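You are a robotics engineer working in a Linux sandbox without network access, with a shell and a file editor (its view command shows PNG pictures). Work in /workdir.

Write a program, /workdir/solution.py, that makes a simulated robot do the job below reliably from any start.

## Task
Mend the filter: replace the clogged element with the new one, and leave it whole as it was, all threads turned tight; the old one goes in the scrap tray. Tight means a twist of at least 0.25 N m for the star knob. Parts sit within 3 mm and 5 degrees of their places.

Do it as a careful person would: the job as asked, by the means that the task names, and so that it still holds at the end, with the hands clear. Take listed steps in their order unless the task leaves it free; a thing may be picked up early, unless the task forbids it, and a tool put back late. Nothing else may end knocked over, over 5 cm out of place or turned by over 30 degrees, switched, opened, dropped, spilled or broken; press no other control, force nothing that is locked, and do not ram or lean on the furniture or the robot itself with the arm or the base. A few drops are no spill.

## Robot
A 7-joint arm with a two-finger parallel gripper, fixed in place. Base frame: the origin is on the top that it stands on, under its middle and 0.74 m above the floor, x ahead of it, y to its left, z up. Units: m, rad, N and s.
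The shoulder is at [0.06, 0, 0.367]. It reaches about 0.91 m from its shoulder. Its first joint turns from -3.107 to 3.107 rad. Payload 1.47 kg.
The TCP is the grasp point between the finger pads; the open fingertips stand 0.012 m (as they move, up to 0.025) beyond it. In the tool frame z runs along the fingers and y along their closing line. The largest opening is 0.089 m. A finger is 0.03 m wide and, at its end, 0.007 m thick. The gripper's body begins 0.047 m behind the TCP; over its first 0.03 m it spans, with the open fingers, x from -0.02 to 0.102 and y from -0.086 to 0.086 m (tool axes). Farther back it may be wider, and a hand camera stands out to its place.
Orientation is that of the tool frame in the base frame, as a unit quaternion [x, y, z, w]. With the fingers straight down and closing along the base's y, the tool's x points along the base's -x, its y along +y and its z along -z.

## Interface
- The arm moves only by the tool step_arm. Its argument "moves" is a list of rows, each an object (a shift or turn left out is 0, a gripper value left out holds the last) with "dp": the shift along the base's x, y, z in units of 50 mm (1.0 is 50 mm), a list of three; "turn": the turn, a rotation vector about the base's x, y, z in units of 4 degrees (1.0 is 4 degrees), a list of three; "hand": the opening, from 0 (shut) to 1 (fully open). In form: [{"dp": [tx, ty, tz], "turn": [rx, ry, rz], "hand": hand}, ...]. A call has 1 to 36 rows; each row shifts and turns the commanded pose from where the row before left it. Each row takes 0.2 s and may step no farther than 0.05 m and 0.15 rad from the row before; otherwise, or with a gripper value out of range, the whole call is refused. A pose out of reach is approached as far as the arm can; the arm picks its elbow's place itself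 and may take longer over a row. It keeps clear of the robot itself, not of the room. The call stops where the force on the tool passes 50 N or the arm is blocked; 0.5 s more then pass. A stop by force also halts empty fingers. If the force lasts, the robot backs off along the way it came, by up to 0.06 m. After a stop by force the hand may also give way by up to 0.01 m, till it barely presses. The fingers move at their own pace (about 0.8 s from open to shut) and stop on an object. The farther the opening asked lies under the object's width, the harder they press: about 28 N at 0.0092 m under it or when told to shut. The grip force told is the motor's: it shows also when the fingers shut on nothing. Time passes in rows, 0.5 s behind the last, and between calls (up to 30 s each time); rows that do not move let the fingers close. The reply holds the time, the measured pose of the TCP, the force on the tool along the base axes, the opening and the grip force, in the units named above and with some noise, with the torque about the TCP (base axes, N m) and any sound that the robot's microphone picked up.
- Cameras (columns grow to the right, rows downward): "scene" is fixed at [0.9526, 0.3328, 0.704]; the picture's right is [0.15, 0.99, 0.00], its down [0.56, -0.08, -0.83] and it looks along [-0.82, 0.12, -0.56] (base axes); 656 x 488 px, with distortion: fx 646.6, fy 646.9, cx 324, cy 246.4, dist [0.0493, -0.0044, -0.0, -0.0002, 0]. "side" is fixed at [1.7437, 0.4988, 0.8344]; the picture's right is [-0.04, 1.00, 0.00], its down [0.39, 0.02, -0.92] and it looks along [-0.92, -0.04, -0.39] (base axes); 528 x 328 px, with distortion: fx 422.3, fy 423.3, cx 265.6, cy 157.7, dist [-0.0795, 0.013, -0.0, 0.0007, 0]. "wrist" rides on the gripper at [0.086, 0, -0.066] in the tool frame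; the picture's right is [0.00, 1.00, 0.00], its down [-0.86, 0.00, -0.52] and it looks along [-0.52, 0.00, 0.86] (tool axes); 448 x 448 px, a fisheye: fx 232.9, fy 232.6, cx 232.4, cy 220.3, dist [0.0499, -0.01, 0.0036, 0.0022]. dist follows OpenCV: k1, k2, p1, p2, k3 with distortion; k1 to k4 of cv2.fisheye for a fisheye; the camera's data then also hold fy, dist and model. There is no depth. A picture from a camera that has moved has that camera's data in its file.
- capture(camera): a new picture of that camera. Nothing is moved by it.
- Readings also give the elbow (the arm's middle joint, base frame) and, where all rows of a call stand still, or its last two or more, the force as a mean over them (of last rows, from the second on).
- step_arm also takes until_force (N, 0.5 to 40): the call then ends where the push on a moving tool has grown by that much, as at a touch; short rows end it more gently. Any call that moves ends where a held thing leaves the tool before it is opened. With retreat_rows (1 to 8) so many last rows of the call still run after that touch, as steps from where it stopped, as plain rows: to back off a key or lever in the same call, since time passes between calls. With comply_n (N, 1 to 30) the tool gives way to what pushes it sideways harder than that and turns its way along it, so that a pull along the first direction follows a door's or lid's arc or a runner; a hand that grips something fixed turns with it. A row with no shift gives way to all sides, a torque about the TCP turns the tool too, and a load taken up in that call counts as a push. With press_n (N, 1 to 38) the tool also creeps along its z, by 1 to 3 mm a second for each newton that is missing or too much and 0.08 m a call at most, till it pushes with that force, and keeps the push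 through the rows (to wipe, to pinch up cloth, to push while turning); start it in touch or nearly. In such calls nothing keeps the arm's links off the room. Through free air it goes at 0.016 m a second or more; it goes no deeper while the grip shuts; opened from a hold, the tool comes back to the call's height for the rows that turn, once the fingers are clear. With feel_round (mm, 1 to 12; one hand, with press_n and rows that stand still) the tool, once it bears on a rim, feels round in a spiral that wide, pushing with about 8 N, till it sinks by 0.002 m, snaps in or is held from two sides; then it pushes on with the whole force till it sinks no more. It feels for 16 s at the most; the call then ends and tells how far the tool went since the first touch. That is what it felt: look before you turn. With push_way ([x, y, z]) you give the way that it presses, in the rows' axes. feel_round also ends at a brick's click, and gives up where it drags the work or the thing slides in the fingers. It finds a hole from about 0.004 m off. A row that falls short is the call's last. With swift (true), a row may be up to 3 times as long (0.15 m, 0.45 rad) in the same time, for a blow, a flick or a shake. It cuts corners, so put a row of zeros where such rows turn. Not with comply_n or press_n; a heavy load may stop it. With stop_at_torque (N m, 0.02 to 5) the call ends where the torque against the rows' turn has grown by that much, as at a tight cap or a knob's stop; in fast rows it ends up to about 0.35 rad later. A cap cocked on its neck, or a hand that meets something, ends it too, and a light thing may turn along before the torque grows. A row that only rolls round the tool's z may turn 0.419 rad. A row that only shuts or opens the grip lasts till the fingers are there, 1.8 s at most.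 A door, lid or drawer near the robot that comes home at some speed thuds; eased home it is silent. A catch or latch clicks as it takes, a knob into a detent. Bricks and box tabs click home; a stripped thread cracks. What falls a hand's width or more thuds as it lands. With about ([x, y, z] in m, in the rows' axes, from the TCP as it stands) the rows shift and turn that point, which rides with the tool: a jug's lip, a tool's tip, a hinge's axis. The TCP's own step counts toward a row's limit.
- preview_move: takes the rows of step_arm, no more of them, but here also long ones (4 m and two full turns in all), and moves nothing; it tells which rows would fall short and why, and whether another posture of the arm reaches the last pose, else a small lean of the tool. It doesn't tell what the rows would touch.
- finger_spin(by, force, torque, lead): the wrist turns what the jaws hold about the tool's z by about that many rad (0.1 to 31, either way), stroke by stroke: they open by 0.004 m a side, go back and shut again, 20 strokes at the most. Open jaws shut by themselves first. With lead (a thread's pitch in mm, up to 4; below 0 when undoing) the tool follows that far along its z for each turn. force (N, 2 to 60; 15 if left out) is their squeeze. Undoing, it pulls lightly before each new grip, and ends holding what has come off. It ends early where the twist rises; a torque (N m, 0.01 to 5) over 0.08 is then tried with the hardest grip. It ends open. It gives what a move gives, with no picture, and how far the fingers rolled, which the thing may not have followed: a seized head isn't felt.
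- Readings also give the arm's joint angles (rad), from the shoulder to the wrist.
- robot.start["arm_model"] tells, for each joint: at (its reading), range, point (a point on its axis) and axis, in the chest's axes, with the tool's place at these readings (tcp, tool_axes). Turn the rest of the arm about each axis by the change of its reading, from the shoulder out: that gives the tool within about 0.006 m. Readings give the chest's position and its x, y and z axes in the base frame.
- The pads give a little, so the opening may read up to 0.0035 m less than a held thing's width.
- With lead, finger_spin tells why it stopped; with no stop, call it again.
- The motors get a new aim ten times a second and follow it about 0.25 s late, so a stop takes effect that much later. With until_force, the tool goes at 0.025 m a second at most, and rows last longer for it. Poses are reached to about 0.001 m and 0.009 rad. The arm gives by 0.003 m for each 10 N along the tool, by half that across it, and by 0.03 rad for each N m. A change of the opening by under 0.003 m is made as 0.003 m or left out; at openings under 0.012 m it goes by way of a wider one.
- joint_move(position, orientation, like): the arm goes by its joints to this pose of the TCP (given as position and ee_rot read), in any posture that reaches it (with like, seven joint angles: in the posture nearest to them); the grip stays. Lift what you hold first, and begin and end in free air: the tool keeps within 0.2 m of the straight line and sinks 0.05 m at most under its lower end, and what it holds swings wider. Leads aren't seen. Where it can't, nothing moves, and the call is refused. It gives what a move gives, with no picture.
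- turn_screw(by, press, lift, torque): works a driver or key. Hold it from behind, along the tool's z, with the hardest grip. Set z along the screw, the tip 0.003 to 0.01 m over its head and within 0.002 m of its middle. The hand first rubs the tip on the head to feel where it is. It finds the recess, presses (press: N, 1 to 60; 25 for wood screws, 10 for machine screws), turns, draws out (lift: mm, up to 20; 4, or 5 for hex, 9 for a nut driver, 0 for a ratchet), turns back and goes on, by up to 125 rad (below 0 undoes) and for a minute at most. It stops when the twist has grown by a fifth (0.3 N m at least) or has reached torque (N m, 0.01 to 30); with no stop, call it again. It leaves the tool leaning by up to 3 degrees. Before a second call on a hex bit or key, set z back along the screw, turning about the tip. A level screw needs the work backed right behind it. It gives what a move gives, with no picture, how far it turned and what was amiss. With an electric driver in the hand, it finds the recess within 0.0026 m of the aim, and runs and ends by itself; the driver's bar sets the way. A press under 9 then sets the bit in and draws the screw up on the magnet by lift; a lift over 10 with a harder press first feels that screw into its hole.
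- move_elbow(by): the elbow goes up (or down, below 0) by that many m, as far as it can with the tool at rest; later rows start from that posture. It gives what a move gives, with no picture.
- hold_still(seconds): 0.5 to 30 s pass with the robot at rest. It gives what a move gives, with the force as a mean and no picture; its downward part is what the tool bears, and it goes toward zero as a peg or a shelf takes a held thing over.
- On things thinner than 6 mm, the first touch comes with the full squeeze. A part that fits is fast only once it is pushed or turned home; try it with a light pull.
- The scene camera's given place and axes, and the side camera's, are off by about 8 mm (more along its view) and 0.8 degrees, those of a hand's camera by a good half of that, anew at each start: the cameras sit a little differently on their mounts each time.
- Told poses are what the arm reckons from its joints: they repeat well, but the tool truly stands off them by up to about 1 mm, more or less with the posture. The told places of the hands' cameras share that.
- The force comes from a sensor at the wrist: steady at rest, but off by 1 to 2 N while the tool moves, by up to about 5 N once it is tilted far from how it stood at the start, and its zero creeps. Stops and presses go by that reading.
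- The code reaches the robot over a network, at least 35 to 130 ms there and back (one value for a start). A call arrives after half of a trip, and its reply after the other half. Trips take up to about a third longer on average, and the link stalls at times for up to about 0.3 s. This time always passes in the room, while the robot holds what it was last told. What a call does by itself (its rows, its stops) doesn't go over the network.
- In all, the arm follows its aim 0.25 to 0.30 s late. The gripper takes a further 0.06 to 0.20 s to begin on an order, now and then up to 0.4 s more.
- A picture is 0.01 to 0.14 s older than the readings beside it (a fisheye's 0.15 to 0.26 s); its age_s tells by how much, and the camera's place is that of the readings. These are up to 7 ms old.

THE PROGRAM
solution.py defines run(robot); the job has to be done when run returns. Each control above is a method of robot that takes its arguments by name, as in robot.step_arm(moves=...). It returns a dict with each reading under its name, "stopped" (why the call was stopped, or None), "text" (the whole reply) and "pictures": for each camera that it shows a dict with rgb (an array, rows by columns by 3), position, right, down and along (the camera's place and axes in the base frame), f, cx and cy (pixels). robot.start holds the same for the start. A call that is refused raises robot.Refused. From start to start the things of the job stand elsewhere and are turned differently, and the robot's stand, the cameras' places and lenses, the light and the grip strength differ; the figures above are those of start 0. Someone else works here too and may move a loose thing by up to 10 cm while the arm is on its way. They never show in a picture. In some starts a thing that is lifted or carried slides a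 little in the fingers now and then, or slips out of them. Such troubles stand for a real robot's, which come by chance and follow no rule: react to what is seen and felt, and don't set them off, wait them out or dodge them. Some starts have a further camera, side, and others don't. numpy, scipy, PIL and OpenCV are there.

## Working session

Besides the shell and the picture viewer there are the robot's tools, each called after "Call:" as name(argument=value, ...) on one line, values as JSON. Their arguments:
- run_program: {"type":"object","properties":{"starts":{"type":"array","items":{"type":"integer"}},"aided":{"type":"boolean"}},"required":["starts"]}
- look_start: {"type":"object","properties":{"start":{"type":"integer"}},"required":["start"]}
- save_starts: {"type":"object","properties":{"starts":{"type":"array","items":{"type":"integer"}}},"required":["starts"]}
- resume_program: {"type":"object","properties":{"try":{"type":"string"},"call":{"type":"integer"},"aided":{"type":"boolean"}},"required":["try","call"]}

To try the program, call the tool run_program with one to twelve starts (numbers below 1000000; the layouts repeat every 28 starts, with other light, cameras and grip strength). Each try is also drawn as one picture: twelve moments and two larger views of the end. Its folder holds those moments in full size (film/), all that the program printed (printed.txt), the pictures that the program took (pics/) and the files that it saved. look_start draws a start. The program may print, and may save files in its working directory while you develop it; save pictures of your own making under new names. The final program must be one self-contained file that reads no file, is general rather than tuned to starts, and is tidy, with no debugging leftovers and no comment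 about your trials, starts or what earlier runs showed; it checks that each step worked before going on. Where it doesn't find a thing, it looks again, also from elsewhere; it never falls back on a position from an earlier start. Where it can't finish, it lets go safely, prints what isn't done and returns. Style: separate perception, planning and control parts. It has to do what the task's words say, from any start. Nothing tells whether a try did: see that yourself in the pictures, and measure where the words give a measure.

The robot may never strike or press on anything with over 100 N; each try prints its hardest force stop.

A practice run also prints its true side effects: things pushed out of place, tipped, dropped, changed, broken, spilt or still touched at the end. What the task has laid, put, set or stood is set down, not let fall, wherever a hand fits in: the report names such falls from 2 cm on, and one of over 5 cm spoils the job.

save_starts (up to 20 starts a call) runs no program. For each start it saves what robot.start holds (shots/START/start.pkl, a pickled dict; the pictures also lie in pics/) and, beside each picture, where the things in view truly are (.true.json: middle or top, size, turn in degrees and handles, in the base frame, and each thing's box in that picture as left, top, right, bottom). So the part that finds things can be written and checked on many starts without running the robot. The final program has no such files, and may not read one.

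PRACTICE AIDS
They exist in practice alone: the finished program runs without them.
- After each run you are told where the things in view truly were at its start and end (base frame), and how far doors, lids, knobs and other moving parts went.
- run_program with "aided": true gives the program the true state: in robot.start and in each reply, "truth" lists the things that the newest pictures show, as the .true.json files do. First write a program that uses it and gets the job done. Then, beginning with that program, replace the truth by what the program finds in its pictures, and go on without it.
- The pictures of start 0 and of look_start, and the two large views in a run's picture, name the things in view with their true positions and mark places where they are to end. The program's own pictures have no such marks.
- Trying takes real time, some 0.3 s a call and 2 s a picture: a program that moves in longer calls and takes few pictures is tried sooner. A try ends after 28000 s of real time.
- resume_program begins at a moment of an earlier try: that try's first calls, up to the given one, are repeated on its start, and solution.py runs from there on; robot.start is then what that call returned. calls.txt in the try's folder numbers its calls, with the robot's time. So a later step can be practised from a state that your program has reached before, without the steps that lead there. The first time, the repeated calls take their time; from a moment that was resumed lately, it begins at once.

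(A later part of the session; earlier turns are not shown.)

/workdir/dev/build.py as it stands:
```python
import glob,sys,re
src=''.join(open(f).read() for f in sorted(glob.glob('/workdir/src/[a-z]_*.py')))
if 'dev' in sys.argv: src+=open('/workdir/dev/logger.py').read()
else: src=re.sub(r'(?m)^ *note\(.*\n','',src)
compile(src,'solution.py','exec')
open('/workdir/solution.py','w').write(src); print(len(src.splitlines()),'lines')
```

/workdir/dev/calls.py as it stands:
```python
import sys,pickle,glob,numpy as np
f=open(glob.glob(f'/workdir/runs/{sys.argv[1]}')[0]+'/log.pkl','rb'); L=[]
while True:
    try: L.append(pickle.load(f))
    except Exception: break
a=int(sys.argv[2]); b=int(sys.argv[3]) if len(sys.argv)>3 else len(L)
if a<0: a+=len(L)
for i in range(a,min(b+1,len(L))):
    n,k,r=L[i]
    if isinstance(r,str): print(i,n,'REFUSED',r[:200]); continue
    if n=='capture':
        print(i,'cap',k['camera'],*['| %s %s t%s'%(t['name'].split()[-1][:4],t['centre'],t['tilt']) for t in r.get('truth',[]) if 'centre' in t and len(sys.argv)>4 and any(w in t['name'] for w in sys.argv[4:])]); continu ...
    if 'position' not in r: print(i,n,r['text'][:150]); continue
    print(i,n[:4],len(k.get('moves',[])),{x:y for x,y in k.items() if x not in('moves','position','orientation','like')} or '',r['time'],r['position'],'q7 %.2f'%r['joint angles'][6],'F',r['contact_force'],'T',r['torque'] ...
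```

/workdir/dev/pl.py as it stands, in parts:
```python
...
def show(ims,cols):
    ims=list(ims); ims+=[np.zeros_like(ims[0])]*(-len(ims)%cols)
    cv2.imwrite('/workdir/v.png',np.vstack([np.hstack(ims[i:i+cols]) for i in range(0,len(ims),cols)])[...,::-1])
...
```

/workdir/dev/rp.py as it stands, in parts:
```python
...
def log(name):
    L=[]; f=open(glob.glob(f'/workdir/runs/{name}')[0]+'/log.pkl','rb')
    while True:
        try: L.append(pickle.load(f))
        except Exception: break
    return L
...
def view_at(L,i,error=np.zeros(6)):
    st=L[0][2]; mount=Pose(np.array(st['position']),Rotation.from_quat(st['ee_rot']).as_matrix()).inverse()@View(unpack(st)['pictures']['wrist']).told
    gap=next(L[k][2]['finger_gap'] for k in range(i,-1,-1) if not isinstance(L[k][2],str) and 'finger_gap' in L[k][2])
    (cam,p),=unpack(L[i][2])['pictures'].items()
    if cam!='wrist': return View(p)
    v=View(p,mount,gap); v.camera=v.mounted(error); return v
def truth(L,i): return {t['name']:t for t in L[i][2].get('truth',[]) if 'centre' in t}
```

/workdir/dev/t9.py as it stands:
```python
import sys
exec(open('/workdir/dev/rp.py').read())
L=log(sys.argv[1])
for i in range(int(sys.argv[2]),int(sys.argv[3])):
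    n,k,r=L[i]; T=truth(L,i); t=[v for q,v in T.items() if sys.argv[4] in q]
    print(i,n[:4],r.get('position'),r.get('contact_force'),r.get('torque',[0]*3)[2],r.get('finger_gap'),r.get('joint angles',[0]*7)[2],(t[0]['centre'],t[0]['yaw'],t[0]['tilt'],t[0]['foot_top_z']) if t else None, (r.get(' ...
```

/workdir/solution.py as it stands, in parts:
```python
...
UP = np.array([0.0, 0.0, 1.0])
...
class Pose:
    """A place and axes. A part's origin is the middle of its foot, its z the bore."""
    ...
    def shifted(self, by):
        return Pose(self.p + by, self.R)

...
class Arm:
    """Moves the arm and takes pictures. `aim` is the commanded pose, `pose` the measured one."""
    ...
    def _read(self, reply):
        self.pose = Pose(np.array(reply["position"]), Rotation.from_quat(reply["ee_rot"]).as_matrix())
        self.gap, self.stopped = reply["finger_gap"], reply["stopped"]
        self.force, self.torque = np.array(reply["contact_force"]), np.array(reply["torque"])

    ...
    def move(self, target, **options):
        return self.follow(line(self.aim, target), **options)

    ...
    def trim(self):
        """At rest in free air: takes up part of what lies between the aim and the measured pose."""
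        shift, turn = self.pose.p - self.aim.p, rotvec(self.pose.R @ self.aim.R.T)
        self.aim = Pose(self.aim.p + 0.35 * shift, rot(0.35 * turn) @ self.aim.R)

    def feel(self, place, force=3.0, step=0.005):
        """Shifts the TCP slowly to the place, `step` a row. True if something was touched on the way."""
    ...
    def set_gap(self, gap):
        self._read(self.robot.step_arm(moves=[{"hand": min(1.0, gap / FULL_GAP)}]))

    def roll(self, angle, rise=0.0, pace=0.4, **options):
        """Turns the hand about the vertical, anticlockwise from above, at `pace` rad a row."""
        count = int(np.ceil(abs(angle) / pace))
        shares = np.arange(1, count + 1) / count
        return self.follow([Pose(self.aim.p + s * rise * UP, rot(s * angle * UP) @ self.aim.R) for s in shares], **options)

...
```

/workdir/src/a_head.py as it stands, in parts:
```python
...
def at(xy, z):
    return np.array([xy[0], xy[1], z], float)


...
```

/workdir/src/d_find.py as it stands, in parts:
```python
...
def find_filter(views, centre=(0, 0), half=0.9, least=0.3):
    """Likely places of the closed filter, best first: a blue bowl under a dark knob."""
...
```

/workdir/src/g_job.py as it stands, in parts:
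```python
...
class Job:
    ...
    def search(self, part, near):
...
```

Call:
run_program(starts=[112,113,114,115,116,117,118,119,120,121,122,123], aided=true)

```text
start 112: the program ran to its end; ended at 487 s after 264 calls; force stops 0; side effects: none; picture: runs/023_start112/film.png
truly, at the start (base frame, m): new element middle [0.394, 0.638, 0.04], turned 67.0 degrees; filter bowl middle [0.297, 0.552, 0.092], turned 45.0 degrees; star knob middle [0.297, 0.552, 0.156], turned 45.0 degrees; scrap tray top [0.127, 0.41, 0.004], turned 45.0 degrees
truly, at the end (base frame, m): new element middle [0.297, 0.552, 0.08], turned 71.0 degrees; filter bowl middle [0.297, 0.552, 0.092], turned 46.0 degrees; star knob middle [0.297, 0.552, 0.156], turned 20.0 degrees; clogged element middle [0.13, 0.411, 0.044], turned 93.0 degrees; scrap tray top [0.127, 0.41, 0.004], turned 45.0 degrees; scrap tray middle [0.127, 0.41, 0.018], turned 45.0 degrees; coolant filter leaflet middle [0.015, 0.674, 0.133], turned 27.0 degrees
The filter is mended.

start 113: the program ran to its end; ended at 409 s after 221 calls; force stops 1, the hardest at 50 N; side effects: none; picture: runs/023_start113/film.png
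truly, at the start (base frame, m): new element middle [0.178, -0.686, 0.04], turned -46.0 degrees; filter bowl middle [0.23, -0.55, 0.092], turned -90.0 degrees; star knob middle [0.23, -0.55, 0.156], turned -90.0 degrees; scrap tray top [0.25, -0.33, 0.004], turned -90.0 degrees; scrap tray middle [0.25, -0.33, 0.018], turned -90.0 degrees
truly, at the end (base frame, m): new element middle [0.23, -0.55, 0.08], turned -39.0 degrees; filter bowl middle [0.231, -0.551, 0.092], turned -90.0 degrees; star knob middle [0.23, -0.55, 0.156], turned -118.0 degrees; clogged element middle [0.251, -0.334, 0.044], turned -77.0 degrees; scrap tray top [0.25, -0.33, 0.004], turned -90.0 degrees; scrap tray middle [0.25, -0.33, 0.018], turned -90.0 degrees; coolant filter leaflet middle [0.603, -0.427, 0.133], turned -97.0 degrees
The filter is mended.

start 114: the program ran to its end; ended at 161 s after 93 calls; force stops 0; side effects: none; picture: runs/023_start114/film.png
truly, at the start (base frame, m): new element middle [0.311, -0.602, 0.04], turned 130.0 degrees; filter bowl middle [0.18, -0.6, 0.092], turned -90.0 degrees; star knob middle [0.18, -0.6, 0.156], turned -90.0 degrees; scrap tray top [0.2, -0.38, 0.004], turned -90.0 degrees
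truly, at the end (base frame, m): new element middle [0.311, -0.602, 0.04], turned 130.0 degrees; filter bowl middle [0.18, -0.6, 0.092], turned -92.0 degrees; star knob middle [0.011, -0.572, 0.012], turned 130.0 degrees; scrap tray top [0.2, -0.38, 0.004], turned -90.0 degrees; scrap tray middle [0.2, -0.38, 0.018], turned -90.0 degrees; coolant filter leaflet middle [0.538, -0.469, 0.133], turned -79.0 degrees
Stopped, since dev stop. Not done: take the bowl off; take the brass cap off; put the clogged element in the scrap tray; fit the new element; fit the brass cap; fit the bowl; screw the star knob on tight.

start 115: the program ran to its end; ended at 440 s after 234 calls; force stops 0; side effects: none; picture: runs/023_start115/film.png
truly, at the start (base frame, m): new element middle [0.642, -0.103, 0.04], turned -79.0 degrees; filter bowl middle [0.6, 0.08, 0.092], turned 0.0 degrees; star knob middle [0.6, 0.08, 0.156], turned 0.0 degrees; scrap tray top [0.38, 0.1, 0.004], turned 0.0 degrees
truly, at the end (base frame, m): new element middle [0.601, 0.08, 0.08], turned -51.0 degrees; filter bowl middle [0.601, 0.08, 0.092], turned 0.0 degrees; star knob middle [0.6, 0.08, 0.156], turned -9.0 degrees; clogged element middle [0.354, 0.086, 0.044], turned 8.0 degrees; scrap tray middle [0.38, 0.1, 0.018], turned 0.0 degrees; coolant filter leaflet middle [0.468, 0.404, 0.133], turned 21.0 degrees
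The filter is mended.

start 116: the program ran to its end; ended at 424 s after 221 calls; force stops 0; side effects: none; picture: runs/023_start116/film.png
truly, at the start (base frame, m): new element middle [0.31, -0.637, 0.04], turned -56.0 degrees; filter bowl middle [0.23, -0.6, 0.092], turned -90.0 degrees; star knob middle [0.23, -0.6, 0.156], turned -90.0 degrees; scrap tray top [0.25, -0.38, 0.004], turned -90.0 degrees
truly, at the end (base frame, m): new element middle [0.23, -0.6, 0.08], turned -107.0 degrees; filter bowl middle [0.229, -0.6, 0.092], turned -90.0 degrees; star knob middle [0.23, -0.6, 0.156], turned -121.0 degrees; clogged element middle [0.251, -0.384, 0.044], turned -79.0 degrees; scrap tray top [0.25, -0.38, 0.004], turned -90.0 degrees; coolant filter leaflet middle [0.471, -0.7, 0.133], turned -95.0 degrees; scrap tray middle [0.25, -0.38, 0.018], turned -90.0 degrees
The filter is mended.

start 117: the program ran to its end; ended at 470 s after 239 calls; force stops 0; side effects: none; picture: runs/023_start117/film.png
truly, at the start (base frame, m): new element middle [0.591, -0.337, 0.04], turned 165.0 degrees; filter bowl middle [0.445, -0.262, 0.092], turned -45.0 degrees; star knob middle [0.445, -0.262, 0.156], turned -45.0 degrees; scrap tray top [0.304, -0.092, 0.004], turned -45.0 degrees
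truly, at the end (base frame, m): new element middle [0.446, -0.262, 0.08], turned 164.0 degrees; filter bowl middle [0.446, -0.261, 0.092], turned -47.0 degrees; star knob middle [0.445, -0.262, 0.156], turned -81.0 degrees; clogged element middle [0.307, -0.094, 0.044], turned -32.0 degrees; scrap tray top [0.304, -0.092, 0.004], turned -45.0 degrees; scrap tray middle [0.304, -0.092, 0.018], turned -45.0 degrees; coolant filter leaflet middle [0.607, 0.014, 0.133], turned -41.0 degrees
The filter is mended.

start 118: the program ran to its end; ended at 286 s after 164 calls; force stops 0; side effects: none; picture: runs/023_start118/film.png
truly, at the start (base frame, m): new element middle [0.192, 0.39, 0.04], turned 25.0 degrees; filter bowl middle [0.226, 0.481, 0.092], turned 45.0 degrees; star knob middle [0.226, 0.481, 0.156], turned 45.0 degrees; scrap tray top [0.057, 0.339, 0.004], turned 45.0 degrees; coolant filter leaflet middle [0.003, 0.714, 0.133], turned 39.0 degrees
truly, at the end (base frame, m): new element middle [0.226, 0.481, 0.08], turned 55.0 degrees; brass end cap middle [0.227, 0.481, 0.13], turned 45.0 degrees; filter bowl middle [0.385, 0.302, 0.029], turned 56.0 degrees; star knob middle [0.396, 0.449, 0.012], turned -80.0 degrees; clogged element middle [0.059, 0.343, 0.044], turned 95.0 degrees; scrap tray top [0.057, 0.339, 0.004], turned 45.0 degrees; scrap tray middle [0.057, 0.339, 0.018], turned 45.0 degrees
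Stopped, since dev stop. Not done: fit the bowl; screw the star knob on tight.

start 119: the program ran to its end; ended at 436 s after 233 calls; force stops 0; side effects: none; picture: runs/023_start119/film.png
truly, at the start (base frame, m): new element middle [0.738, -0.303, 0.04], turned 78.0 degrees; filter bowl middle [0.552, -0.297, 0.092], turned -45.0 degrees; star knob middle [0.552, -0.297, 0.156], turned -45.0 degrees; scrap tray top [0.41, -0.127, 0.004], turned -45.0 degrees; scrap tray middle [0.41, -0.127, 0.018], turned -45.0 degrees
truly, at the end (base frame, m): new element middle [0.552, -0.296, 0.08], turned 75.0 degrees; filter bowl middle [0.552, -0.297, 0.092], turned -42.0 degrees; star knob middle [0.552, -0.297, 0.156], turned -155.0 degrees; clogged element middle [0.415, -0.129, 0.044], turned -34.0 degrees; scrap tray top [0.41, -0.127, 0.004], turned -45.0 degrees; coolant filter leaflet middle [0.808, -0.16, 0.133], turned -45.0 degrees; scrap tray middle [0.41, -0.127, 0.018], turned -45.0 degrees
The filter is mended.

start 120: the program ran to its end; ended at 160 s after 93 calls; force stops 0; side effects: none; picture: runs/023_start120/film.png
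truly, at the start (base frame, m): new element middle [0.604, 0.392, 0.04], turned 20.0 degrees; filter bowl middle [0.438, 0.41, 0.092], turned 45.0 degrees; star knob middle [0.438, 0.41, 0.156], turned 45.0 degrees; scrap tray top [0.269, 0.269, 0.004], turned 45.0 degrees
truly, at the end (base frame, m): new element middle [0.604, 0.392, 0.04], turned 20.0 degrees; filter bowl middle [0.439, 0.409, 0.098], turned 42.0 degrees; star knob middle [0.469, 0.241, 0.012], turned -102.0 degrees; scrap tray top [0.269, 0.269, 0.004], turned 45.0 degrees; coolant filter leaflet middle [0.171, 0.511, 0.133], turned 53.0 degrees; scrap tray middle [0.269, 0.269, 0.018], turned 45.0 degrees
Stopped, since dev stop. Not done: take the bowl off; take the brass cap off; put the clogged element in the scrap tray; fit the new element; fit the brass cap; fit the bowl; screw the star knob on tight.

start 121: the program ran to its end; ended at 430 s after 227 calls; force stops 0; side effects: none; picture: runs/023_start121/film.png
truly, at the start (base frame, m): new element middle [0.278, -0.73, 0.04], turned -46.0 degrees; filter bowl middle [0.23, -0.6, 0.092], turned -90.0 degrees; star knob middle [0.23, -0.6, 0.156], turned -90.0 degrees; scrap tray top [0.25, -0.38, 0.004], turned -90.0 degrees
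truly, at the end (base frame, m): new element middle [0.23, -0.6, 0.08], turned -46.0 degrees; filter bowl middle [0.23, -0.601, 0.092], turned -90.0 degrees; star knob middle [0.23, -0.6, 0.156], turned 103.0 degrees; clogged element middle [0.249, -0.385, 0.044], turned -79.0 degrees; scrap tray top [0.25, -0.38, 0.004], turned -90.0 degrees; coolant filter leaflet middle [0.512, -0.667, 0.133], turned -95.0 degrees; scrap tray middle [0.25, -0.38, 0.018], turned -90.0 degrees
The filter is mended.

start 122: the program ran to its end; ended at 418 s after 221 calls; force stops 0; side effects: none; picture: runs/023_start122/film.png
truly, at the start (base frame, m): new element middle [0.266, 0.686, 0.04], turned -111.0 degrees; filter bowl middle [0.191, 0.516, 0.092], turned 45.0 degrees; star knob middle [0.191, 0.516, 0.156], turned 45.0 degrees; scrap tray top [0.021, 0.375, 0.004], turned 45.0 degrees; scrap tray middle [0.021, 0.375, 0.018], turned 45.0 degrees
truly, at the end (base frame, m): new element middle [0.191, 0.516, 0.08], turned -108.0 degrees; filter bowl middle [0.192, 0.516, 0.092], turned 45.0 degrees; star knob middle [0.191, 0.516, 0.156], turned -6.0 degrees; clogged element middle [0.035, 0.368, 0.044], turned 63.0 degrees; scrap tray top [0.021, 0.375, 0.004], turned 45.0 degrees; coolant filter leaflet middle [0.066, 0.705, 0.133], turned 45.0 degrees; scrap tray middle [0.021, 0.375, 0.018], turned 45.0 degrees
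The filter is mended.

start 123: the program ran to its end; ended at 425 s after 221 calls; force stops 0; side effects: none; picture: runs/023_start123/film.png
truly, at the start (base frame, m): new element middle [0.262, 0.316, 0.04], turned 114.0 degrees; filter bowl middle [0.23, 0.45, 0.092], turned -90.0 degrees; star knob middle [0.23, 0.45, 0.156], turned -90.0 degrees; scrap tray top [0.25, 0.67, 0.004], turned -90.0 degrees; coolant filter leaflet middle [0.472, 0.56, 0.133], turned -88.0 degrees
truly, at the end (base frame, m): new element middle [0.23, 0.45, 0.08], turned 127.0 degrees; filter bowl middle [0.23, 0.45, 0.092], turned -90.0 degrees; star knob middle [0.23, 0.45, 0.156], turned -135.0 degrees; clogged element middle [0.236, 0.667, 0.044], turned -84.0 degrees; scrap tray top [0.25, 0.67, 0.004], turned -90.0 degrees; coolant filter leaflet middle [0.472, 0.56, 0.133], turned -88.0 degrees; scrap tray middle [0.25, 0.67, 0.018], turned -90.0 degrees
The filter is mended.
```

```bash
cd /workdir; python3 dev/slides.py '023_*' | cut -c5-420; grep -E "[A-Z]{4}" runs/023_*/notes.txt | sed 's/runs.023_start//; s/.notes.txt//' | cut -c1-130; echo; grep -hE "probe" runs/023_*/notes.txt | awk '{a[$4" "$5]=a[$4" "$5]" "$6} END{for(k in a)print k,a[k]}'; grep -hE "knob down|snug|undone" runs/023_*/notes.txt | awk '{a[$3]=a[$3]" "($3=="knob"?$5:$4)} END{for(k in a)print k,a[k]}'
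```

```text
start112 52:knobs slid [ 2.3  0.3 -0.3] tilt 0 z0.16 | 58:knobs slid [ 2.2  0.3 -0.5] tilt 0 z0.16 | 64:knobs slid [ 2.   0.1 -0.3] tilt 0 z0.16 | 70:knobs slid [ 2.   0.1 -0.4] tilt 0 z0.16 | 76:knobs slid [2.1 0.2 0.5] tilt 0 z0.16 | 82:knobs slid [2.2 0.3 0.1] tilt 0 z0.16 | 88:knobs slid [ 2.3  0.4 -0.1] tilt 0 z0.16 | 94:knobs slid [ 1.9  0.4 -0.1] tilt 0 z0.16 | 100:knobs slid [ 2.6 -0.6 -0.3] tilt 0 z0.16 
start113 97:capb slid [ 0.5 -0.1  4.2] tilt 1 z0.04 | 137:capb slid [-0.8  0.   4.6] tilt 1 z0.17 | 171:knobs slid [ 0.2 -0.9  3.8] tilt 0 z0.18
start114 73:knobs slid [ 1.7 -0.2  2.1] tilt 0 z0.11 | 83:bowlf FELL from [ 180. -600.   92.] to [ 180. -600.   92.] tilt 0 tcp [ 181. -600.  190.]
start115 115:elemn MOVED [-31. -92.   0.] tilt 0 tcp-dist 0.08
start116 
start117 22:knobs slid [-0.6 -2.1 -0.1] tilt 0 z0.16 | 28:knobs slid [-0.9 -2.2 -0.4] tilt 0 z0.16 | 34:knobs slid [-0.6 -2.  -0. ] tilt 0 z0.16 | 40:knobs slid [-0.5 -1.9 -0.2] tilt 0 z0.16 | 46:knobs slid [-0.7 -2.1  0.7] tilt 0 z0.16 | 52:knobs slid [-0.4 -2.1 -0.4] tilt 0 z0.16 | 58:knobs slid [-0.5 -2.  -0.2] tilt 0 z0.16 | 64:knobs slid [-0.5 -2.2 -0.1] tilt 0 z0.16 | 132:capb MOVED [ 51. -23.   0.] tilt 0 
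start118 154:bowlf FELL from [327. 341.  52.] to [385. 302.  29.] tilt 90 tcp [324. 344. 254.]
start119 84:bowlf MOVED [-100. -140.  -67.] tilt 0 tcp-dist 0.17 | 86:bowlf MOVED [ -1.   0. -66.] tilt 0 tcp-dist 0.01 | 87:bowlf MOVED [  0.   1. -14.] tilt 0 tcp-dist 0.04 | 114:elemn MOVED [-41. -75.   0.] tilt 0 tcp-dist 0.08 | 183:knobs slid [-0.1  0.4  3.4] tilt 0 z0.18
start120 83:bowlf FELL from [437. 410.  92.] to [439. 409.  98.] tilt 3 tcp [438. 410. 177.]
start121 
start122 
start123 22:knobs slid [-2.  -0.7  0.2] tilt 0 z0.16 | 70:knobs slid [-2.  -0.9  0. ] tilt 0 z0.17 | 73:knobs slid [0.4 1.8 5. ] tilt 0 z0.11 | 171:knobs slid [ 0.3 -1.6  2. ] tilt 0 z0.18
112:155 265.9 SEARCH new element [0.4295 0.5647 0.0000]
114: 84 148.0 SLIPPED filter bowl [0.1808 -0.6001 0.1904]
114: 93 160.8 SEARCH filter bowl None
114: 93 160.8 GAVE UP dev stop
115:125 218.4 SEARCH new element [0.6096 -0.1947 0.0000]
117:142 263.4 SEARCH brass cap [0.6568 -0.2450 0.0000]
117:170 321.1 FELT [-1.54 0.15 15.00] stopped in row 3: it sank and bears again, or is held from two sides; the commanded pose is 
117:173 331.8 FELT [-0.64 1.15 13.90] stopped in row 3: it sank and bears again, or is held from two sides; the commanded pose is 
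118:154 273.6 TRAVEL STOPPED stopped in row 5: the held thing left the tool; the commanded pose is now the measured one
118:155 274.4 SLIPPED filter bowl [0.3240 0.3445 0.2544]
118:164 286.2 SEARCH filter bowl None
118:164 286.2 GAVE UP dev stop
119:124 217.0 SEARCH new element [0.6971 -0.3771 0.0000]
120: 84 147.3 SLIPPED filter bowl [0.4383 0.4100 0.1772]
120: 93 159.7 SEARCH filter bowl None
120: 93 159.7 GAVE UP dev stop

brass cap  0.700 0.200 0.300 -0.100 0.400 0.300 0.200 0.000 0.700 0.900
new element  0.900 0.300 0.200 0.300 0.300 0.200 0.200 -0.000 1.000 0.800
star knob  0.600 0.300 -0.100 -0.100 0.100 0.200 0.000 0.700 0.700
filter bowl  0.800 0.300 0.100 0.200 0.400 0.300 -0.100 0.900 1.000
snug  10 10 10 10 10 10 10 10 10
undone  9 9 9 9 9 9 9 9 9 10 9 9
knob  -0.500 3.501 -0.400 -0.399 2.800 3.600 0.200 -0.099 1.900
```

```bash
cd /workdir && python3 dev/calls.py 023_start113 0 300 | grep -n -i -B2 -A2 "passed\|50 N\|force on" | cut -c1-200 | head -20; echo; sed -n '/SEARCH/,$p' runs/023_start117/notes.txt | cut -c1-130; python3 dev/t9.py 023_start117 167 192 bowl | cut -c1-150; python3 dev/calls.py 023_start112 21 34 | cut -c1-160;  python3 dev/t9.py 023_start119 80 88 bowl | cut -c1-150
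```

```text
22-21 step 1  25.9 [0.2308, -0.5502, 0.1727] q7 1.97 F [-1.2, 2.9, 1.0] T 0.02 0.0384 27.4 
23-22 step 11  28.6 [0.23, -0.5501, 0.1737] q7 -1.85 F [-1.7, 2.9, 0.9] T -0.03 0.0384 28.0 
24:23 step 5 {'until_force': 5} 29.9 [0.23, -0.5501, 0.1737] q7 -1.85 F [-1.2, 1.6, -1.4] T 0.03 0.0384 27.2 stopped in row 4: the force on the tool chang
25-24 step 1  30.7 [0.23, -0.5501, 0.1737] q7 -1.85 F [-2.2, 3.8, -0.2] T 0.04 0.0384 27.8 
26-25 step 1  32.5 [0.23, -0.5502, 0.1737] q7 -1.85 F [0.4, -0.1, 0.2] T 0.0 0.05 0.0 
--
28-27 step 1  37.2 [0.2312, -0.5502, 0.1739] q7 1.98 F [1.0, 2.3, 0.9] T 0.03 0.0384 27.9 
29-28 step 11  40.0 [0.2293, -0.5506, 0.1747] q7 -1.87 F [-2.4, 1.7, 0.2] T -0.02 0.0384 28.1 
30:29 step 5 {'until_force': 5} 41.2 [0.2293, -0.5506, 0.1747] q7 -1.87 F [-1.2, 0.3, 0.1] T 0.01 0.0384 27.5 stopped in row 3: the force on the tool chang
31-30 step 1  42.0 [0.2293, -0.5507, 0.1747] q7 -1.87 F [-2.7, 1.0, 0.3] T 0.03 0.0384 28.0 
32-31 step 1  42.9 [0.231, -0.5506, 0.1747] q7 -1.86 F [0.3, 0.1, 0.0] T 0.01 0.05 0.1 
--
34-33 step 1  47.1 [0.2306, -0.5502, 0.1754] q7 1.97 F [0.9, 2.7, 1.3] T -0.02 0.0384 27.7 
35-34 step 11  49.9 [0.2298, -0.5505, 0.1762] q7 -1.88 F [-1.5, 3.0, 1.2] T -0.03 0.0384 27.6 
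36:35 step 5 {'until_force': 5} 51.2 [0.2297, -0.5505, 0.1763] q7 -1.88 F [-0.7, 1.6, -1.2] T 0.05 0.0384 27.6 stopped in row 4: the force on the tool chang
37-36 step 1  52.0 [0.2298, -0.5505, 0.1762] q7 -1.88 F [-2.5, 4.4, 2.0] T 0.05 0.0384 27.7 
38-37 step 1  53.6 [0.2297, -0.5505, 0.1762] q7 -1.88 F [0.0, 0.1, 0.0] T 0.0 0.0503 0.0 
--
40-39 step 1  58.3 [0.231, -0.5502, 0.1759] q7 1.96 F [0.9, 2.5, 0.7] T -0.02 0.0384 27.9 
41-40 step 11  61.1 [0.2297, -0.5504, 0.1768] q7 -1.89 F [-1.7, 1.9, 0.8] T 0.0 0.0384 27.8 

142 263.4 SEARCH brass cap [0.6568 -0.2450 0.0000]
144 269.8 look brass cap [0.5807 -0.2024 -0.0000] [0.0000 0.0000]
146 271.8 look brass cap [-0.2984 0.2364 0.0000] [0.0000 0.0000]
153 285.8 seat brass cap 0.000 [0.5398 -0.2253 0.2000] [0.0000 0.0000]
158 294.1 probe brass cap 0.400
161 297.3 look filter bowl [-0.0305 0.5521 -0.0000] [0.0124 0.0000]
163 299.4 look filter bowl [-0.5880 0.2216 0.0000] [0.0000 0.0000]
169 314.3 seat filter bowl 0.015 [0.36 -0.05 15.30] [0.0000 -0.0060]
170 321.1 FELT [-1.54 0.15 15.00] stopped in row 3: it sank and bears again, or is held from two sides; the commanded pose is now 
173 331.8 FELT [-0.64 1.15 13.90] stopped in row 3: it sank and bears again, or is held from two sides; the commanded pose is now 
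180 342.0 probe filter bowl 0.400
183 345.4 look star knob [-0.6365 0.6568 0.0000] [0.1100 0.0000]
185 347.5 look star knob [0.2153 -0.2926 0.0000] [0.6115 0.0000]
192 363.5 knob down 2.800
231 445.7 snug 10 stopped in row 2: the torque grew by the amount asked; the commanded pose is now the measured one 0.142
232 458.6 tight True the twist at the wrist rose to the torque asked for
237 468.3 probe star knob 0.100
167 step [0.4452, -0.261, 0.255] [0.0, -0.3, -1.9] 0.0 0.057 -0.394 ([0.446, -0.261, 0.207], -46.0, 0, [0.154, 0.259]) 
168 step [0.4466, -0.2621, 0.2559] [0.0, -0.1, -1.7] 0.0 0.057 -0.394 ([0.447, -0.262, 0.207], -46.0, 0, [0.155, 0.259]) 
169 step [0.4459, -0.2617, 0.1407] [-0.1, 0.3, 0.3] -0.01 0.057 -0.342 ([0.446, -0.262, 0.092], -46.0, 0, [0.04, 0.144]) stopped in row 25: t
170 step [0.444, -0.2615, 0.1404] [1.2, -0.4, -2.0] 0.01 0.057 -0.342 ([0.445, -0.262, 0.092], -46.0, 0, [0.04, 0.144]) stopped in row 3: it
171 step [0.4439, -0.2615, 0.1419] [0.5, 0.0, -1.8] 0.0 0.057 -0.344 ([0.445, -0.261, 0.094], -46.0, 0, [0.042, 0.146]) 
172 step [0.4441, -0.2618, 0.1401] [-0.3, -0.2, 0.2] 0.0 0.057 -0.342 ([0.445, -0.262, 0.092], -46.0, 0, [0.04, 0.144]) stopped in row 2: th
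173 step [0.4449, -0.2605, 0.1393] [-0.1, -0.6, 0.8] 0.0 0.057 -0.342 ([0.445, -0.261, 0.092], -47.0, 0, [0.04, 0.144]) stopped in row 3: it
174 step [0.4445, -0.2605, 0.1406] [-0.1, -1.0, -1.8] 0.0 0.057 -0.344 ([0.445, -0.261, 0.093], -47.0, 0, [0.041, 0.145]) 
175 step [0.445, -0.2605, 0.1393] [-0.2, 0.0, -0.5] 0.0 0.057 -0.34 ([0.446, -0.261, 0.092], -47.0, 0, [0.04, 0.144]) stopped in row 2: th
176 step [0.445, -0.2605, 0.1393] [-0.2, 0.0, -0.1] 0.01 0.0864 -0.34 ([0.445, -0.261, 0.092], -47.0, 0, [0.04, 0.144]) 
177 step [0.4446, -0.2602, 0.2031] [-0.1, 0.0, 0.1] -0.01 0.0864 -0.386 ([0.445, -0.261, 0.092], -47.0, 0, [0.04, 0.144]) 
178 step [0.4453, -0.2619, 0.197] [-0.3, -0.1, 0.1] -0.01 0.0147 -0.379 ([0.445, -0.261, 0.092], -47.0, 0, [0.04, 0.144]) 
179 step [0.4455, -0.2615, 0.1731] [0.1, -0.2, 0.3] 0.0 0.0147 -0.367 ([0.445, -0.261, 0.092], -47.0, 0, [0.04, 0.144]) 
180 step [0.4458, -0.2617, 0.1694] [-0.5, 0.2, 0.8] -0.02 0.0144 -0.363 ([0.446, -0.261, 0.092], -47.0, 0, [0.04, 0.144]) stopped in row 8: th
181 step [0.4453, -0.2609, 0.1969] [0.0, 0.0, -0.3] -0.01 0.0147 -0.379 ([0.445, -0.261, 0.092], -47.0, 0, [0.04, 0.144]) 
182 step [0.4155, -0.4312, 0.1288] [-0.2, -0.1, -0.1] -0.01 0.0669 -0.398 ([0.445, -0.261, 0.092], -47.0, 0, [0.04, 0.144]) 
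183 capt None None 0 None 0 ([0.445, -0.261, 0.092], -47.0, 0, [0.04, 0.144]) 
184 step [0.4155, -0.4311, 0.0741] [-0.2, -0.1, 0.0] 0.0 0.0669 -0.349 ([0.445, -0.261, 0.092], -47.0, 0, [0.04, 0.144]) 
185 capt None None 0 None 0 ([0.445, -0.261, 0.092], -47.0, 0, [0.04, 0.144]) 
186 step [0.4149, -0.4318, 0.0648] [0.0, -0.1, 0.1] -0.01 0.0669 -0.339 ([0.445, -0.261, 0.092], -47.0, 0, [0.04, 0.144]) 
187 step [0.4152, -0.4315, 0.0288] [-0.2, 0.0, 0.0] -0.01 0.0669 -0.304 ([0.445, -0.261, 0.092], -47.0, 0, [0.04, 0.144]) 
188 step [0.4153, -0.4315, 0.029] [-0.2, 0.1, 0.1] 0.0 0.0384 -0.304 ([0.445, -0.261, 0.092], -47.0, 0, [0.04, 0.144]) 
189 step [0.446, -0.2621, 0.1992] [-0.2, -0.2, -0.2] -0.01 0.0384 -0.075 ([0.445, -0.261, 0.092], -47.0, 0, [0.04, 0.144]) 
190 step [0.446, -0.2622, 0.1993] [-0.1, -0.1, -0.3] -0.01 0.0384 -0.075 ([0.445, -0.261, 0.092], -47.0, 0, [0.04, 0.144]) 
191 step [0.4458, -0.2621, 0.1924] [-0.3, 0.0, -0.3] 0.0 0.0384 -0.075 ([0.445, -0.261, 0.092], -47.0, 0, [0.04, 0.144]) 
21 step 28  31.4 [0.48, -0.0004, 0.3598] q7 -0.01 F [-0.1, 0.0, 0.3] T 0.0 0.0888 0.2 
22 cap wrist
23 join 0  35.0 [0.3195, 0.5301, 0.3603] q7 2.35 F [-0.1, -0.2, 0.3] T 0.0 0.0888 0.1 
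24 step 3  36.2 [0.3198, 0.53, 0.36] q7 2.35 F [0.1, -0.3, 0.3] T 0.0 0.0888 0.2 
25 cap wrist
26 step 6  38.1 [0.3198, 0.5301, 0.3598] q7 0.82 F [-0.1, 0.1, 0.4] T 0.0 0.0888 0.1 
27 cap wrist
28 step 6  40.0 [0.3198, 0.5299, 0.3601] q7 -0.69 F [-0.2, 0.0, 0.1] T 0.01 0.0888 0.0 
29 cap wrist
30 step 6  41.9 [0.3205, 0.5299, 0.3596] q7 -2.19 F [0.1, -0.2, 0.2] T -0.01 0.0888 0.1 
31 cap wrist
32 join 0  47.8 [0.3448, 0.4848, 0.3601] q7 2.35 F [0.2, -0.6, 0.1] T -0.01 0.0888 0.1 
33 step 3  49.0 [0.3449, 0.4848, 0.3601] q7 2.35 F [0.2, -0.5, 0.0] T -0.01 0.0888 0.0 
34 cap wrist
80 step [0.5523, -0.2965, 0.2018] [-0.1, -0.2, 0.0] 0.0 0.0864 0.218 ([0.552, -0.297, 0.092], -45.0, 0, [0.04, 0.144]) 
81 step [0.5525, -0.2964, 0.1266] [0.0, 0.0, 0.0] 0.01 0.0864 0.185 ([0.552, -0.297, 0.092], -45.0, 0, [0.04, 0.144]) 
82 step [0.5526, -0.2963, 0.1268] [0.1, 0.1, 0.4] 0.01 0.0571 0.185 ([0.552, -0.296, 0.092], -45.0, 0, [0.04, 0.144]) 
83 step [0.553, -0.2967, 0.2541] [0.0, -0.3, -1.8] 0.0 0.0568 0.204 ([0.552, -0.296, 0.199], -43.0, 0, [0.146, 0.251]) 
84 step [0.4525, -0.4364, 0.1874] [0.0, -0.3, -1.5] -0.01 0.0568 0.094 ([0.452, -0.436, 0.132], -59.0, 0, [0.079, 0.184]) 
85 capt None None 0 None 0 ([0.452, -0.436, 0.132], -59.0, 0, [0.079, 0.184]) 
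86 step [0.4524, -0.4365, 0.1218] [0.2, -0.3, -1.8] 0.0 0.0568 0.079 ([0.451, -0.436, 0.066], -59.0, 0, [0.014, 0.119]) 
87 step [0.4522, -0.436, 0.1078] [0.1, -0.2, -1.6] 0.01 0.0568 0.073 ([0.451, -0.435, 0.052], -59.0, 0, [0.0, 0.105]) stopped in row 5: th
```

```bash
cd /workdir && python3 - <<'E'
exec(open('/workdir/dev/rp.py').read())
L=log('023_start113')
for i,(n,k,r) in enumerate(L):
    s=r.get('stopped') or ''
    if s and 'changed' not in s: print(i,n,s[:200])
    if 'contact_force' in r and np.linalg.norm(r['contact_force'])>9: print(i,n,r['contact_force'])
E
python3 dev/t9.py 023_start113 134 144 cap | cut -c1-150;  python3 dev/calls.py 023_start112 0 60 | grep -v "cap wrist" | cut -c1-110 | grep -v "step 6"; head -2 runs/023_start112/notes.txt
```

```text
174 step_arm stopped in row 9: the force on the tool passed its limit at 50 N (the readings are from after the stop); the commanded pose is now the measured one
213 step_arm stopped in row 2: the torque grew by the amount asked; the commanded pose is now the measured one
214 finger_spin the twist at the wrist rose to the torque asked for
134 step [0.092, -0.4107, 0.0659] [-0.1, -0.3, 0.1] 0.01 0.0485 -0.106 ([0.091, -0.41, 0.01], -101.0, 0, [0.0, 0.019]) 
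135 step [0.0918, -0.4115, 0.0308] [0.1, -0.2, -0.3] 0.0 0.0485 -0.073 ([0.091, -0.41, 0.01], -101.0, 0, [0.0, 0.019]) 
136 step [0.092, -0.4115, 0.0307] [0.1, -0.3, -0.1] 0.01 0.0192 -0.073 ([0.092, -0.41, 0.01], -101.0, 0, [0.0, 0.019]) 
137 step [0.2315, -0.5512, 0.2003] [0.0, 0.0, -0.9] 0.01 0.0192 -0.058 ([0.231, -0.549, 0.175], -88.0, 1, [0.165, 0.185]) 
138 step [0.2312, -0.5511, 0.2001] [-0.1, -0.1, -0.8] 0.01 0.0192 -0.058 ([0.231, -0.549, 0.175], -88.0, 1, [0.165, 0.185]) 
139 step [0.231, -0.5515, 0.1574] [0.1, -1.0, -0.9] 0.01 0.0192 -0.059 ([0.23, -0.549, 0.132], -88.0, 1, [0.123, 0.142]) 
140 step [0.2311, -0.5521, 0.1547] [-0.4, 0.3, 0.5] 0.01 0.0192 -0.061 ([0.231, -0.55, 0.13], -88.0, 1, [0.12, 0.14]) stopped in row 8: th
141 step [0.2311, -0.5521, 0.1547] [0.0, 0.0, 0.2] 0.01 0.0477 -0.061 ([0.231, -0.55, 0.13], -88.0, 0, [0.12, 0.139]) 
142 step [0.2313, -0.5514, 0.1885] [-0.1, 0.0, -0.3] 0.01 0.0477 -0.07 ([0.231, -0.55, 0.13], -88.0, 0, [0.12, 0.139]) 
143 step [0.2312, -0.5511, 0.1966] [-0.1, -0.2, -0.5] 0.01 0.0148 -0.072 ([0.231, -0.55, 0.13], -88.0, 0, [0.12, 0.139]) 
0 star 0  0.0 [-0.0536, 0.4069, 0.4419] q7 -1.31 F [0.0, 0.0, 0.0] T 0.0 0.0888 0.1 
1 cap scene
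2 join 0  5.2 [0.2754, 0.5598, 0.3597] q7 2.36 F [-0.3, 0.1, 0.1] T 0.01 0.0888 0.1 
3 step 3  6.4 [0.2751, 0.5598, 0.3599] q7 2.35 F [-0.3, 0.0, 0.2] T 0.01 0.0888 0.0 
11 cap side
12 join 0  18.2 [0.3198, 0.545, 0.3604] q7 2.33 F [0.0, 0.3, 0.1] T -0.01 0.0888 0.1 
13 step 3  19.4 [0.3199, 0.545, 0.3601] q7 2.33 F [0.0, 0.2, 0.1] T -0.01 0.0888 0.0 
21 step 28  31.4 [0.48, -0.0004, 0.3598] q7 -0.01 F [-0.1, 0.0, 0.3] T 0.0 0.0888 0.2 
23 join 0  35.0 [0.3195, 0.5301, 0.3603] q7 2.35 F [-0.1, -0.2, 0.3] T 0.0 0.0888 0.1 
24 step 3  36.2 [0.3198, 0.53, 0.36] q7 2.35 F [0.1, -0.3, 0.3] T 0.0 0.0888 0.2 
32 join 0  47.8 [0.3448, 0.4848, 0.3601] q7 2.35 F [0.2, -0.6, 0.1] T -0.01 0.0888 0.1 
33 step 3  49.0 [0.3449, 0.4848, 0.3601] q7 2.35 F [0.2, -0.5, 0.0] T -0.01 0.0888 0.0 
49 step 5  68.1 [0.2985, 0.5503, 0.2128] q7 2.09 F [0.0, -0.2, 0.3] T 0.0 0.0668 0.1 
50 step 8 {'until_force': 4} 70.3 [0.2985, 0.5505, 0.173] q7 2.08 F [0.3, -0.1, 0.1] T -0.01 0.0668 0.0 
51 step 1  71.7 [0.2985, 0.5505, 0.1729] q7 2.08 F [0.4, -0.2, 0.3] T 0.0 0.0384 28.1 
52 step 11  74.5 [0.2973, 0.5511, 0.1736] q7 -1.74 F [0.4, 3.9, -1.5] T -0.04 0.0384 27.5 
53 step 5 {'until_force': 5} 75.8 [0.2973, 0.5512, 0.1736] q7 -1.74 F [0.3, 0.0, 0.4] T 0.03 0.0384 28.0 stopp
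54 step 1  76.6 [0.2973, 0.5511, 0.1736] q7 -1.74 F [0.0, 3.0, -0.9] T 0.04 0.0384 28.2 
55 step 1  77.8 [0.2981, 0.5499, 0.1738] q7 -1.74 F [0.1, -0.1, 0.0] T 0.0 0.05 0.1 
56 step 12  80.8 [0.2984, 0.5497, 0.1742] q7 2.09 F [0.3, 0.1, -0.1] T 0.0 0.05 0.0 
57 step 1  82.0 [0.2985, 0.5505, 0.1742] q7 2.09 F [0.4, 0.0, 0.4] T 0.0 0.0384 27.6 
58 step 11  84.8 [0.2972, 0.5511, 0.1747] q7 -1.73 F [-0.8, 2.2, -0.2] T -0.03 0.0384 27.6 
59 step 5 {'until_force': 5} 85.9 [0.2972, 0.5512, 0.1747] q7 -1.73 F [0.0, 0.0, 0.2] T 0.03 0.0384 28.0 stopp
60 step 1  86.7 [0.2972, 0.5511, 0.1747] q7 -1.73 F [-0.2, 3.1, -0.3] T 0.03 0.0384 28.3 
 48  62.2 survey [0.2980 0.5501 0.1440] 0.761 [0.1310 0.4102 0.0000] [0.3956 0.6365 0.0000]
101 160.9 undone 9 0.038
```

```bash
cd /workdir && python3 dev/t9.py 023_start113 170 180 knob | cut -c1-150; python3 - <<'E'
exec(open('/workdir/dev/rp.py').read())
L=log('023_start112')
V=[view_at(L,i) for i in (4,6,8,10)]
c=at(truth(L,4)['filter bowl']['centre'],0); print(c)
old=best_places
def best_places(*a,**k): r=old(*a,**k); print([(round(s,2),p) for s,p in r]); return r
find_filter(V,c,0.12); 
for v in V: find_filter([v],c,0.12)
show([v.rgb[100:330,120:350].astype(np.uint8) for v in V]+[(np.stack([v.cues['dark'],v.cues['wood'],v.cues['blue']],-1)*255).astype(np.uint8)[100:330,120:350] for v in V],4)
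E
```

```text
170 step [0.0614, -0.5234, 0.029] [0.0, 0.0, -0.1] 0.01 0.0384 -0.147 ([0.061, -0.522, 0.012], 135.0, 1, [0.0, 0.025]) 
171 step [0.2312, -0.5504, 0.1988] [-0.1, 0.1, -0.3] 0.01 0.0384 0.202 ([0.23, -0.551, 0.178], -88.0, 0, [0.166, 0.191]) 
172 step [0.2311, -0.5504, 0.1988] [0.0, 0.1, -0.3] 0.02 0.0384 0.202 ([0.23, -0.551, 0.178], -88.0, 0, [0.166, 0.191]) 
173 step [0.2311, -0.5505, 0.1934] [0.0, 0.0, -0.3] 0.01 0.0384 0.199 ([0.23, -0.551, 0.173], -88.0, 0, [0.161, 0.185]) 
174 step [0.2312, -0.5493, 0.1845] [0.2, -1.4, -2.2] 0.02 0.0388 0.199 ([0.23, -0.55, 0.164], -87.0, 0, [0.151, 0.176]) stopped in row 9: th
175 step [0.2293, -0.5495, 0.1837] [-2.4, -0.9, -1.6] 0.05 0.0388 -0.585 ([0.23, -0.55, 0.163], 32.0, 0, [0.151, 0.175]) 
176 step [0.2292, -0.5495, 0.1837] [-1.2, -2.7, -1.9] -0.01 0.0388 -0.585 ([0.23, -0.55, 0.163], 32.0, 0, [0.151, 0.175]) stopped in row 3: th
177 step [0.2293, -0.5495, 0.1837] [-3.0, -1.8, -1.0] -0.01 0.0384 -0.585 ([0.23, -0.55, 0.163], 32.0, 0, [0.151, 0.175]) 
178 step [0.2313, -0.5488, 0.184] [0.1, 0.2, -0.3] 0.0 0.0503 -0.583 ([0.23, -0.55, 0.163], 32.0, 0, [0.151, 0.175]) 
179 step [0.231, -0.5488, 0.1804] [-0.4, -0.1, 0.2] 0.01 0.0503 0.178 ([0.23, -0.55, 0.163], 32.0, 0, [0.151, 0.175]) 
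[0.3  0.55 0.  ]
[(0.36, array([0.3 , 0.55, 0.  ]))]
[(0.44, array([0.3 , 0.54, 0.  ]))]
[(0.45, array([0.31, 0.56, 0.  ]))]
[(0.4, array([0.29, 0.56, 0.  ]))]
[(0.36, array([0.29, 0.55, 0.  ]))]
```

View /workdir/v.png

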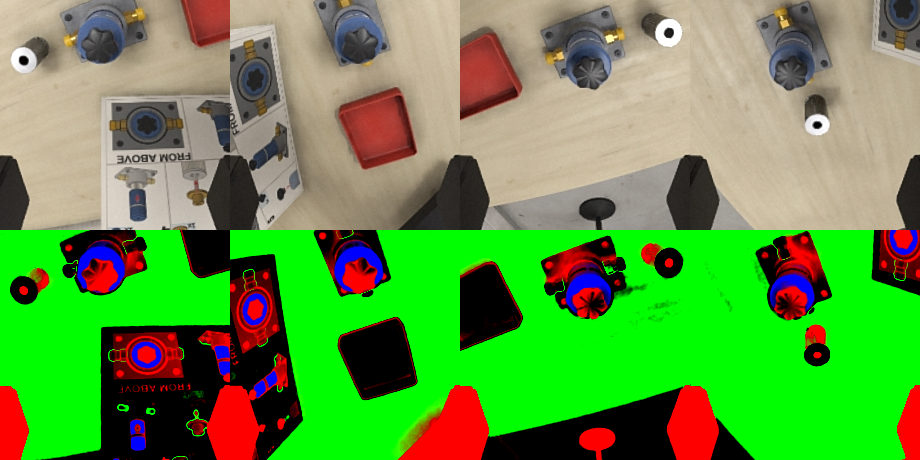

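```bash
cd /workdir && cat > dev/ax.py <<'E'
import sys,os,re
exec(open('/workdir/dev/rp.py').read())
for d in sorted(sum((glob.glob('/workdir/runs/'+p) for p in sys.argv[1:]),[])):
    L=log(os.path.basename(d)); N=open(d+'/notes.txt').read()
    cam=np.array([float(x) for x in re.search(r'survey \[(\S+) (\S+)',N).groups()]); n0=int(N.split()[0]); n1=int(re.search(r'(\d+) +\S+ undone',N).group(1))
    def solve(a,b,give):
        A=[];B=[]
        for i in range(a,b):
            n,k,r=L[i]
            if n=='step_arm' and r['grasp_force']>15 and abs(r['finger_gap']-.039)<.002 and 'until_force' not in k and r['position'][2]<0.185:
                y=Rotation.from_quat(r['ee_rot']).as_matrix()[:2,1]; A.append(y); B.append(y@(np.array(r['position'][:2])+give*np.array(r['contact_force'][:2])))
        x,*_=np.linalg.lstsq(np.array(A),np.array(B),rcond=None); return x,np.std(np.array(A)@x-B)
    tr=np.array(truth(L,n0-1)['star knob']['centre'][:2]); out=[d[-3:],'true-cam',(tr-cam)*1e3]
    x,s=solve(n0,n1-3,0); out+=['undo',(x-cam)*1e3,'%.2f'%(s*1e3)]
    x,s=solve(n0,n1-3,0.0001); out+=[(x-cam)*1e3,'%.2f'%(s*1e3)]
    m=re.search(r'(\d+) +\S+ knob down',N)
    if m:
        a=int(m.group(1)); x,s=solve(a+2,len(L)-8,0.0001); out+=['doup',(x-cam)*1e3,'before',(np.array(L[a-1][2]['position'][:2])-cam)*1e3,'after',(np.array(L[a][2]['position'][:2])-cam)*1e3,L[a][2]['contact_force']]
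    print(*out)
E
python3 dev/ax.py '023_*'
```

```text
112 true-cam [-1.   1.9] undo [0.11 1.05] 0.08 [0.06 1.34] 0.10 doup [0.38 1.32] before [0.  0.5] after [0.8 1.2] [1.3, 2.6, -0.7]
113 true-cam [-0.7  0.7] undo [-0.55  0.68] 0.08 [-0.73  0.95] 0.11 doup [-0.33  0.68] before [0.4 0.2] after [0.5 1.4] [0.2, -1.4, -2.2]
114 true-cam [-0.6  0. ] undo [-0.44  0.57] 0.11 [-0.76  0.66] 0.14
115 true-cam [1.  0.3] undo [0.78 0.29] 0.11 [1.05 0.24] 0.13 doup [1.01 0.15] before [-0.5  0.2] after [ 1.2 -0.2] [2.5, 0.0, -0.6]
116 true-cam [ 0.7 -0.2] undo [1.15 0.02] 0.10 [ 1.37 -0.06] 0.12 doup [ 1.29 -0.13] before [-0.4 -0.2] after [1.3 0. ] [2.8, -0.2, 0.2]
117 true-cam [-0.7 -0.2] undo [ 0.45 -0.51] 0.10 [ 0.57 -0.7 ] 0.13 doup [ 0.58 -0.61] before [ 0.1 -0.3] after [ 0.6 -0.6] [0.3, -2.1, -1.2]
118 true-cam [-0.9  1.2] undo [-0.06  0.92] 0.06 [-0.12  1.17] 0.11
119 true-cam [-0.4 -0.4] undo [-0.77 -0.53] 0.09 [-0.9  -0.63] 0.12 doup [-0.96 -0.5 ] before [-0.2  0.2] after [-0.8  0.4] [2.2, -1.0, -4.4]
120 true-cam [0. 0.] undo [ 0.44 -0.46] 0.09 [ 0.46 -0.53] 0.14
121 true-cam [0.  0.7] undo [0.09 0.69] 0.13 [-0.04  1.02] 0.15 doup [0.11 1.2 ] before [ 0.1 -0.1] after [ 0.  -0.7] [0.0, 0.1, 0.1]
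122 true-cam [-0.2 -0.2] undo [-0.26  0.7 ] 0.10 [-0.32  0.73] 0.13 doup [-0.23  0.94] before [ 0.1 -0.4] after [-0.3  0.8] [0.5, 0.4, 0.1]
123 true-cam [ 1.1 -0.5] undo [0.24 0.2 ] 0.10 [0.24 0.21] 0.11 doup [0.13 0.3 ] before [0.4 0.5] after [0.  0.1] [0.0, 0.1, 0.5]
```

```bash
cd /workdir
python3 dev/build.py dev; cat >> solution.py <<'E'
def _run(robot):
    import re
    arm = Arm.__new__(Arm); arm.robot = robot; arm._read(robot.start); arm.aim = arm.pose
    arm.move(arm.aim, still=2); arm.trim()
    R = arm.aim.R; c = np.array([0.2304, -0.5499, 0.0])
    out = []
    for dx, dy in [(0,0),(0,1),(0,-1),(1,0),(-1,0),(0,1.6),(0,-1.6),(1.6,0),(-1.6,0),(0,2.2),(0,-2.2),(2.2,0),(-2.2,0),(0,0),(0.8,-0.6),(0.8,-0.6)]:
        p = c + 1e-3 * (dx * R[:, 0] + dy * R[:, 1])
        arm.move(Pose(at(p, 0.190), R), still=2); arm.trim(); arm.move(Pose(at(p, 0.189), R))
        arm.feel(at(p, 0.178), 2.5, 0.001)
        m = re.search(r'limit at (\d+)', arm.stopped or '')
        t = [x for x in robot.capture(camera='scene')['truth'] if 'knob' in x['name']]
        print(dx, dy, 'LIMIT ' + m.group(1) if m else '-', ((arm.pose.p - c) @ R * 1e3).round(1), arm.force, t and (t[0]['tilt'], t[0]['foot_top_z'][0]))
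        if arm.feel(at(arm.aim.p, 0.192), 8, 0.002): print('held'); break
E
```

```text
1341 lines
```

Call:
resume_program(try="023_start113", call=172, aided=true)

```text
start 113: the program ran to its end; ended at 319 s after 16 calls; force stops 0; side effects: cf knob is still touched; picture: runs/024_start113/film.png
truly, at the start (base frame, m): new element middle [0.178, -0.686, 0.04], turned -46.0 degrees; filter bowl middle [0.23, -0.55, 0.092], turned -90.0 degrees; star knob middle [0.23, -0.55, 0.156], turned -90.0 degrees; scrap tray top [0.25, -0.33, 0.004], turned -90.0 degrees; scrap tray middle [0.25, -0.33, 0.018], turned -90.0 degrees
truly, at the end (base frame, m): new element middle [0.23, -0.55, 0.08], turned -39.0 degrees; filter bowl middle [0.231, -0.551, 0.092], turned -90.0 degrees; star knob middle [0.23, -0.55, 0.164], turned -88.0 degrees; clogged element middle [0.251, -0.334, 0.044], turned -77.0 degrees; scrap tray top [0.25, -0.33, 0.004], turned -90.0 degrees; scrap tray middle [0.25, -0.33, 0.018], turned -90.0 degrees; coolant filter leaflet middle [0.603, -0.427, 0.133], turned -97.0 degrees
0 0 - [ 4.00e-01  1.00e-01 -1.86e+02] [-0.1  2.1 -0.4] (0, 0.154)
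0 1 - [   0.4   -0.2 -184.3] [ 0.2  0.2 -3.8] (0, 0.152)
0 -1 - [ 5.000e-01 -1.000e-01 -1.846e+02] [ 0.5 -0.3 -0.1] (0, 0.152)
held
```

```bash
cd /workdir && python3 - <<'E'
s=open('solution.py').read()
s=s.replace("""        if arm.feel(at(arm.aim.p, 0.192), 8, 0.002): print('held'); break
""","""        if arm.feel(at(arm.aim.p, 0.192), 5, 0.002):
            arm.move(arm.aim.shifted(-0.001 * UP)); arm.set_gap(0.05); arm.roll(-2.0, still=1); arm.set_gap(0); arm.roll(2.0, 0.0004)
            held = arm.feel(at(arm.aim.p, 0.192), 5, 0.002); print('   held', held)
            if held: break
""").replace("((arm.pose.p - c) @ R * 1e3).round(1)","((arm.pose.p - c) @ R * 1e3).round(1)[:2]")
open('solution.py','w').write(s)
E
```

```text
(no output)
```

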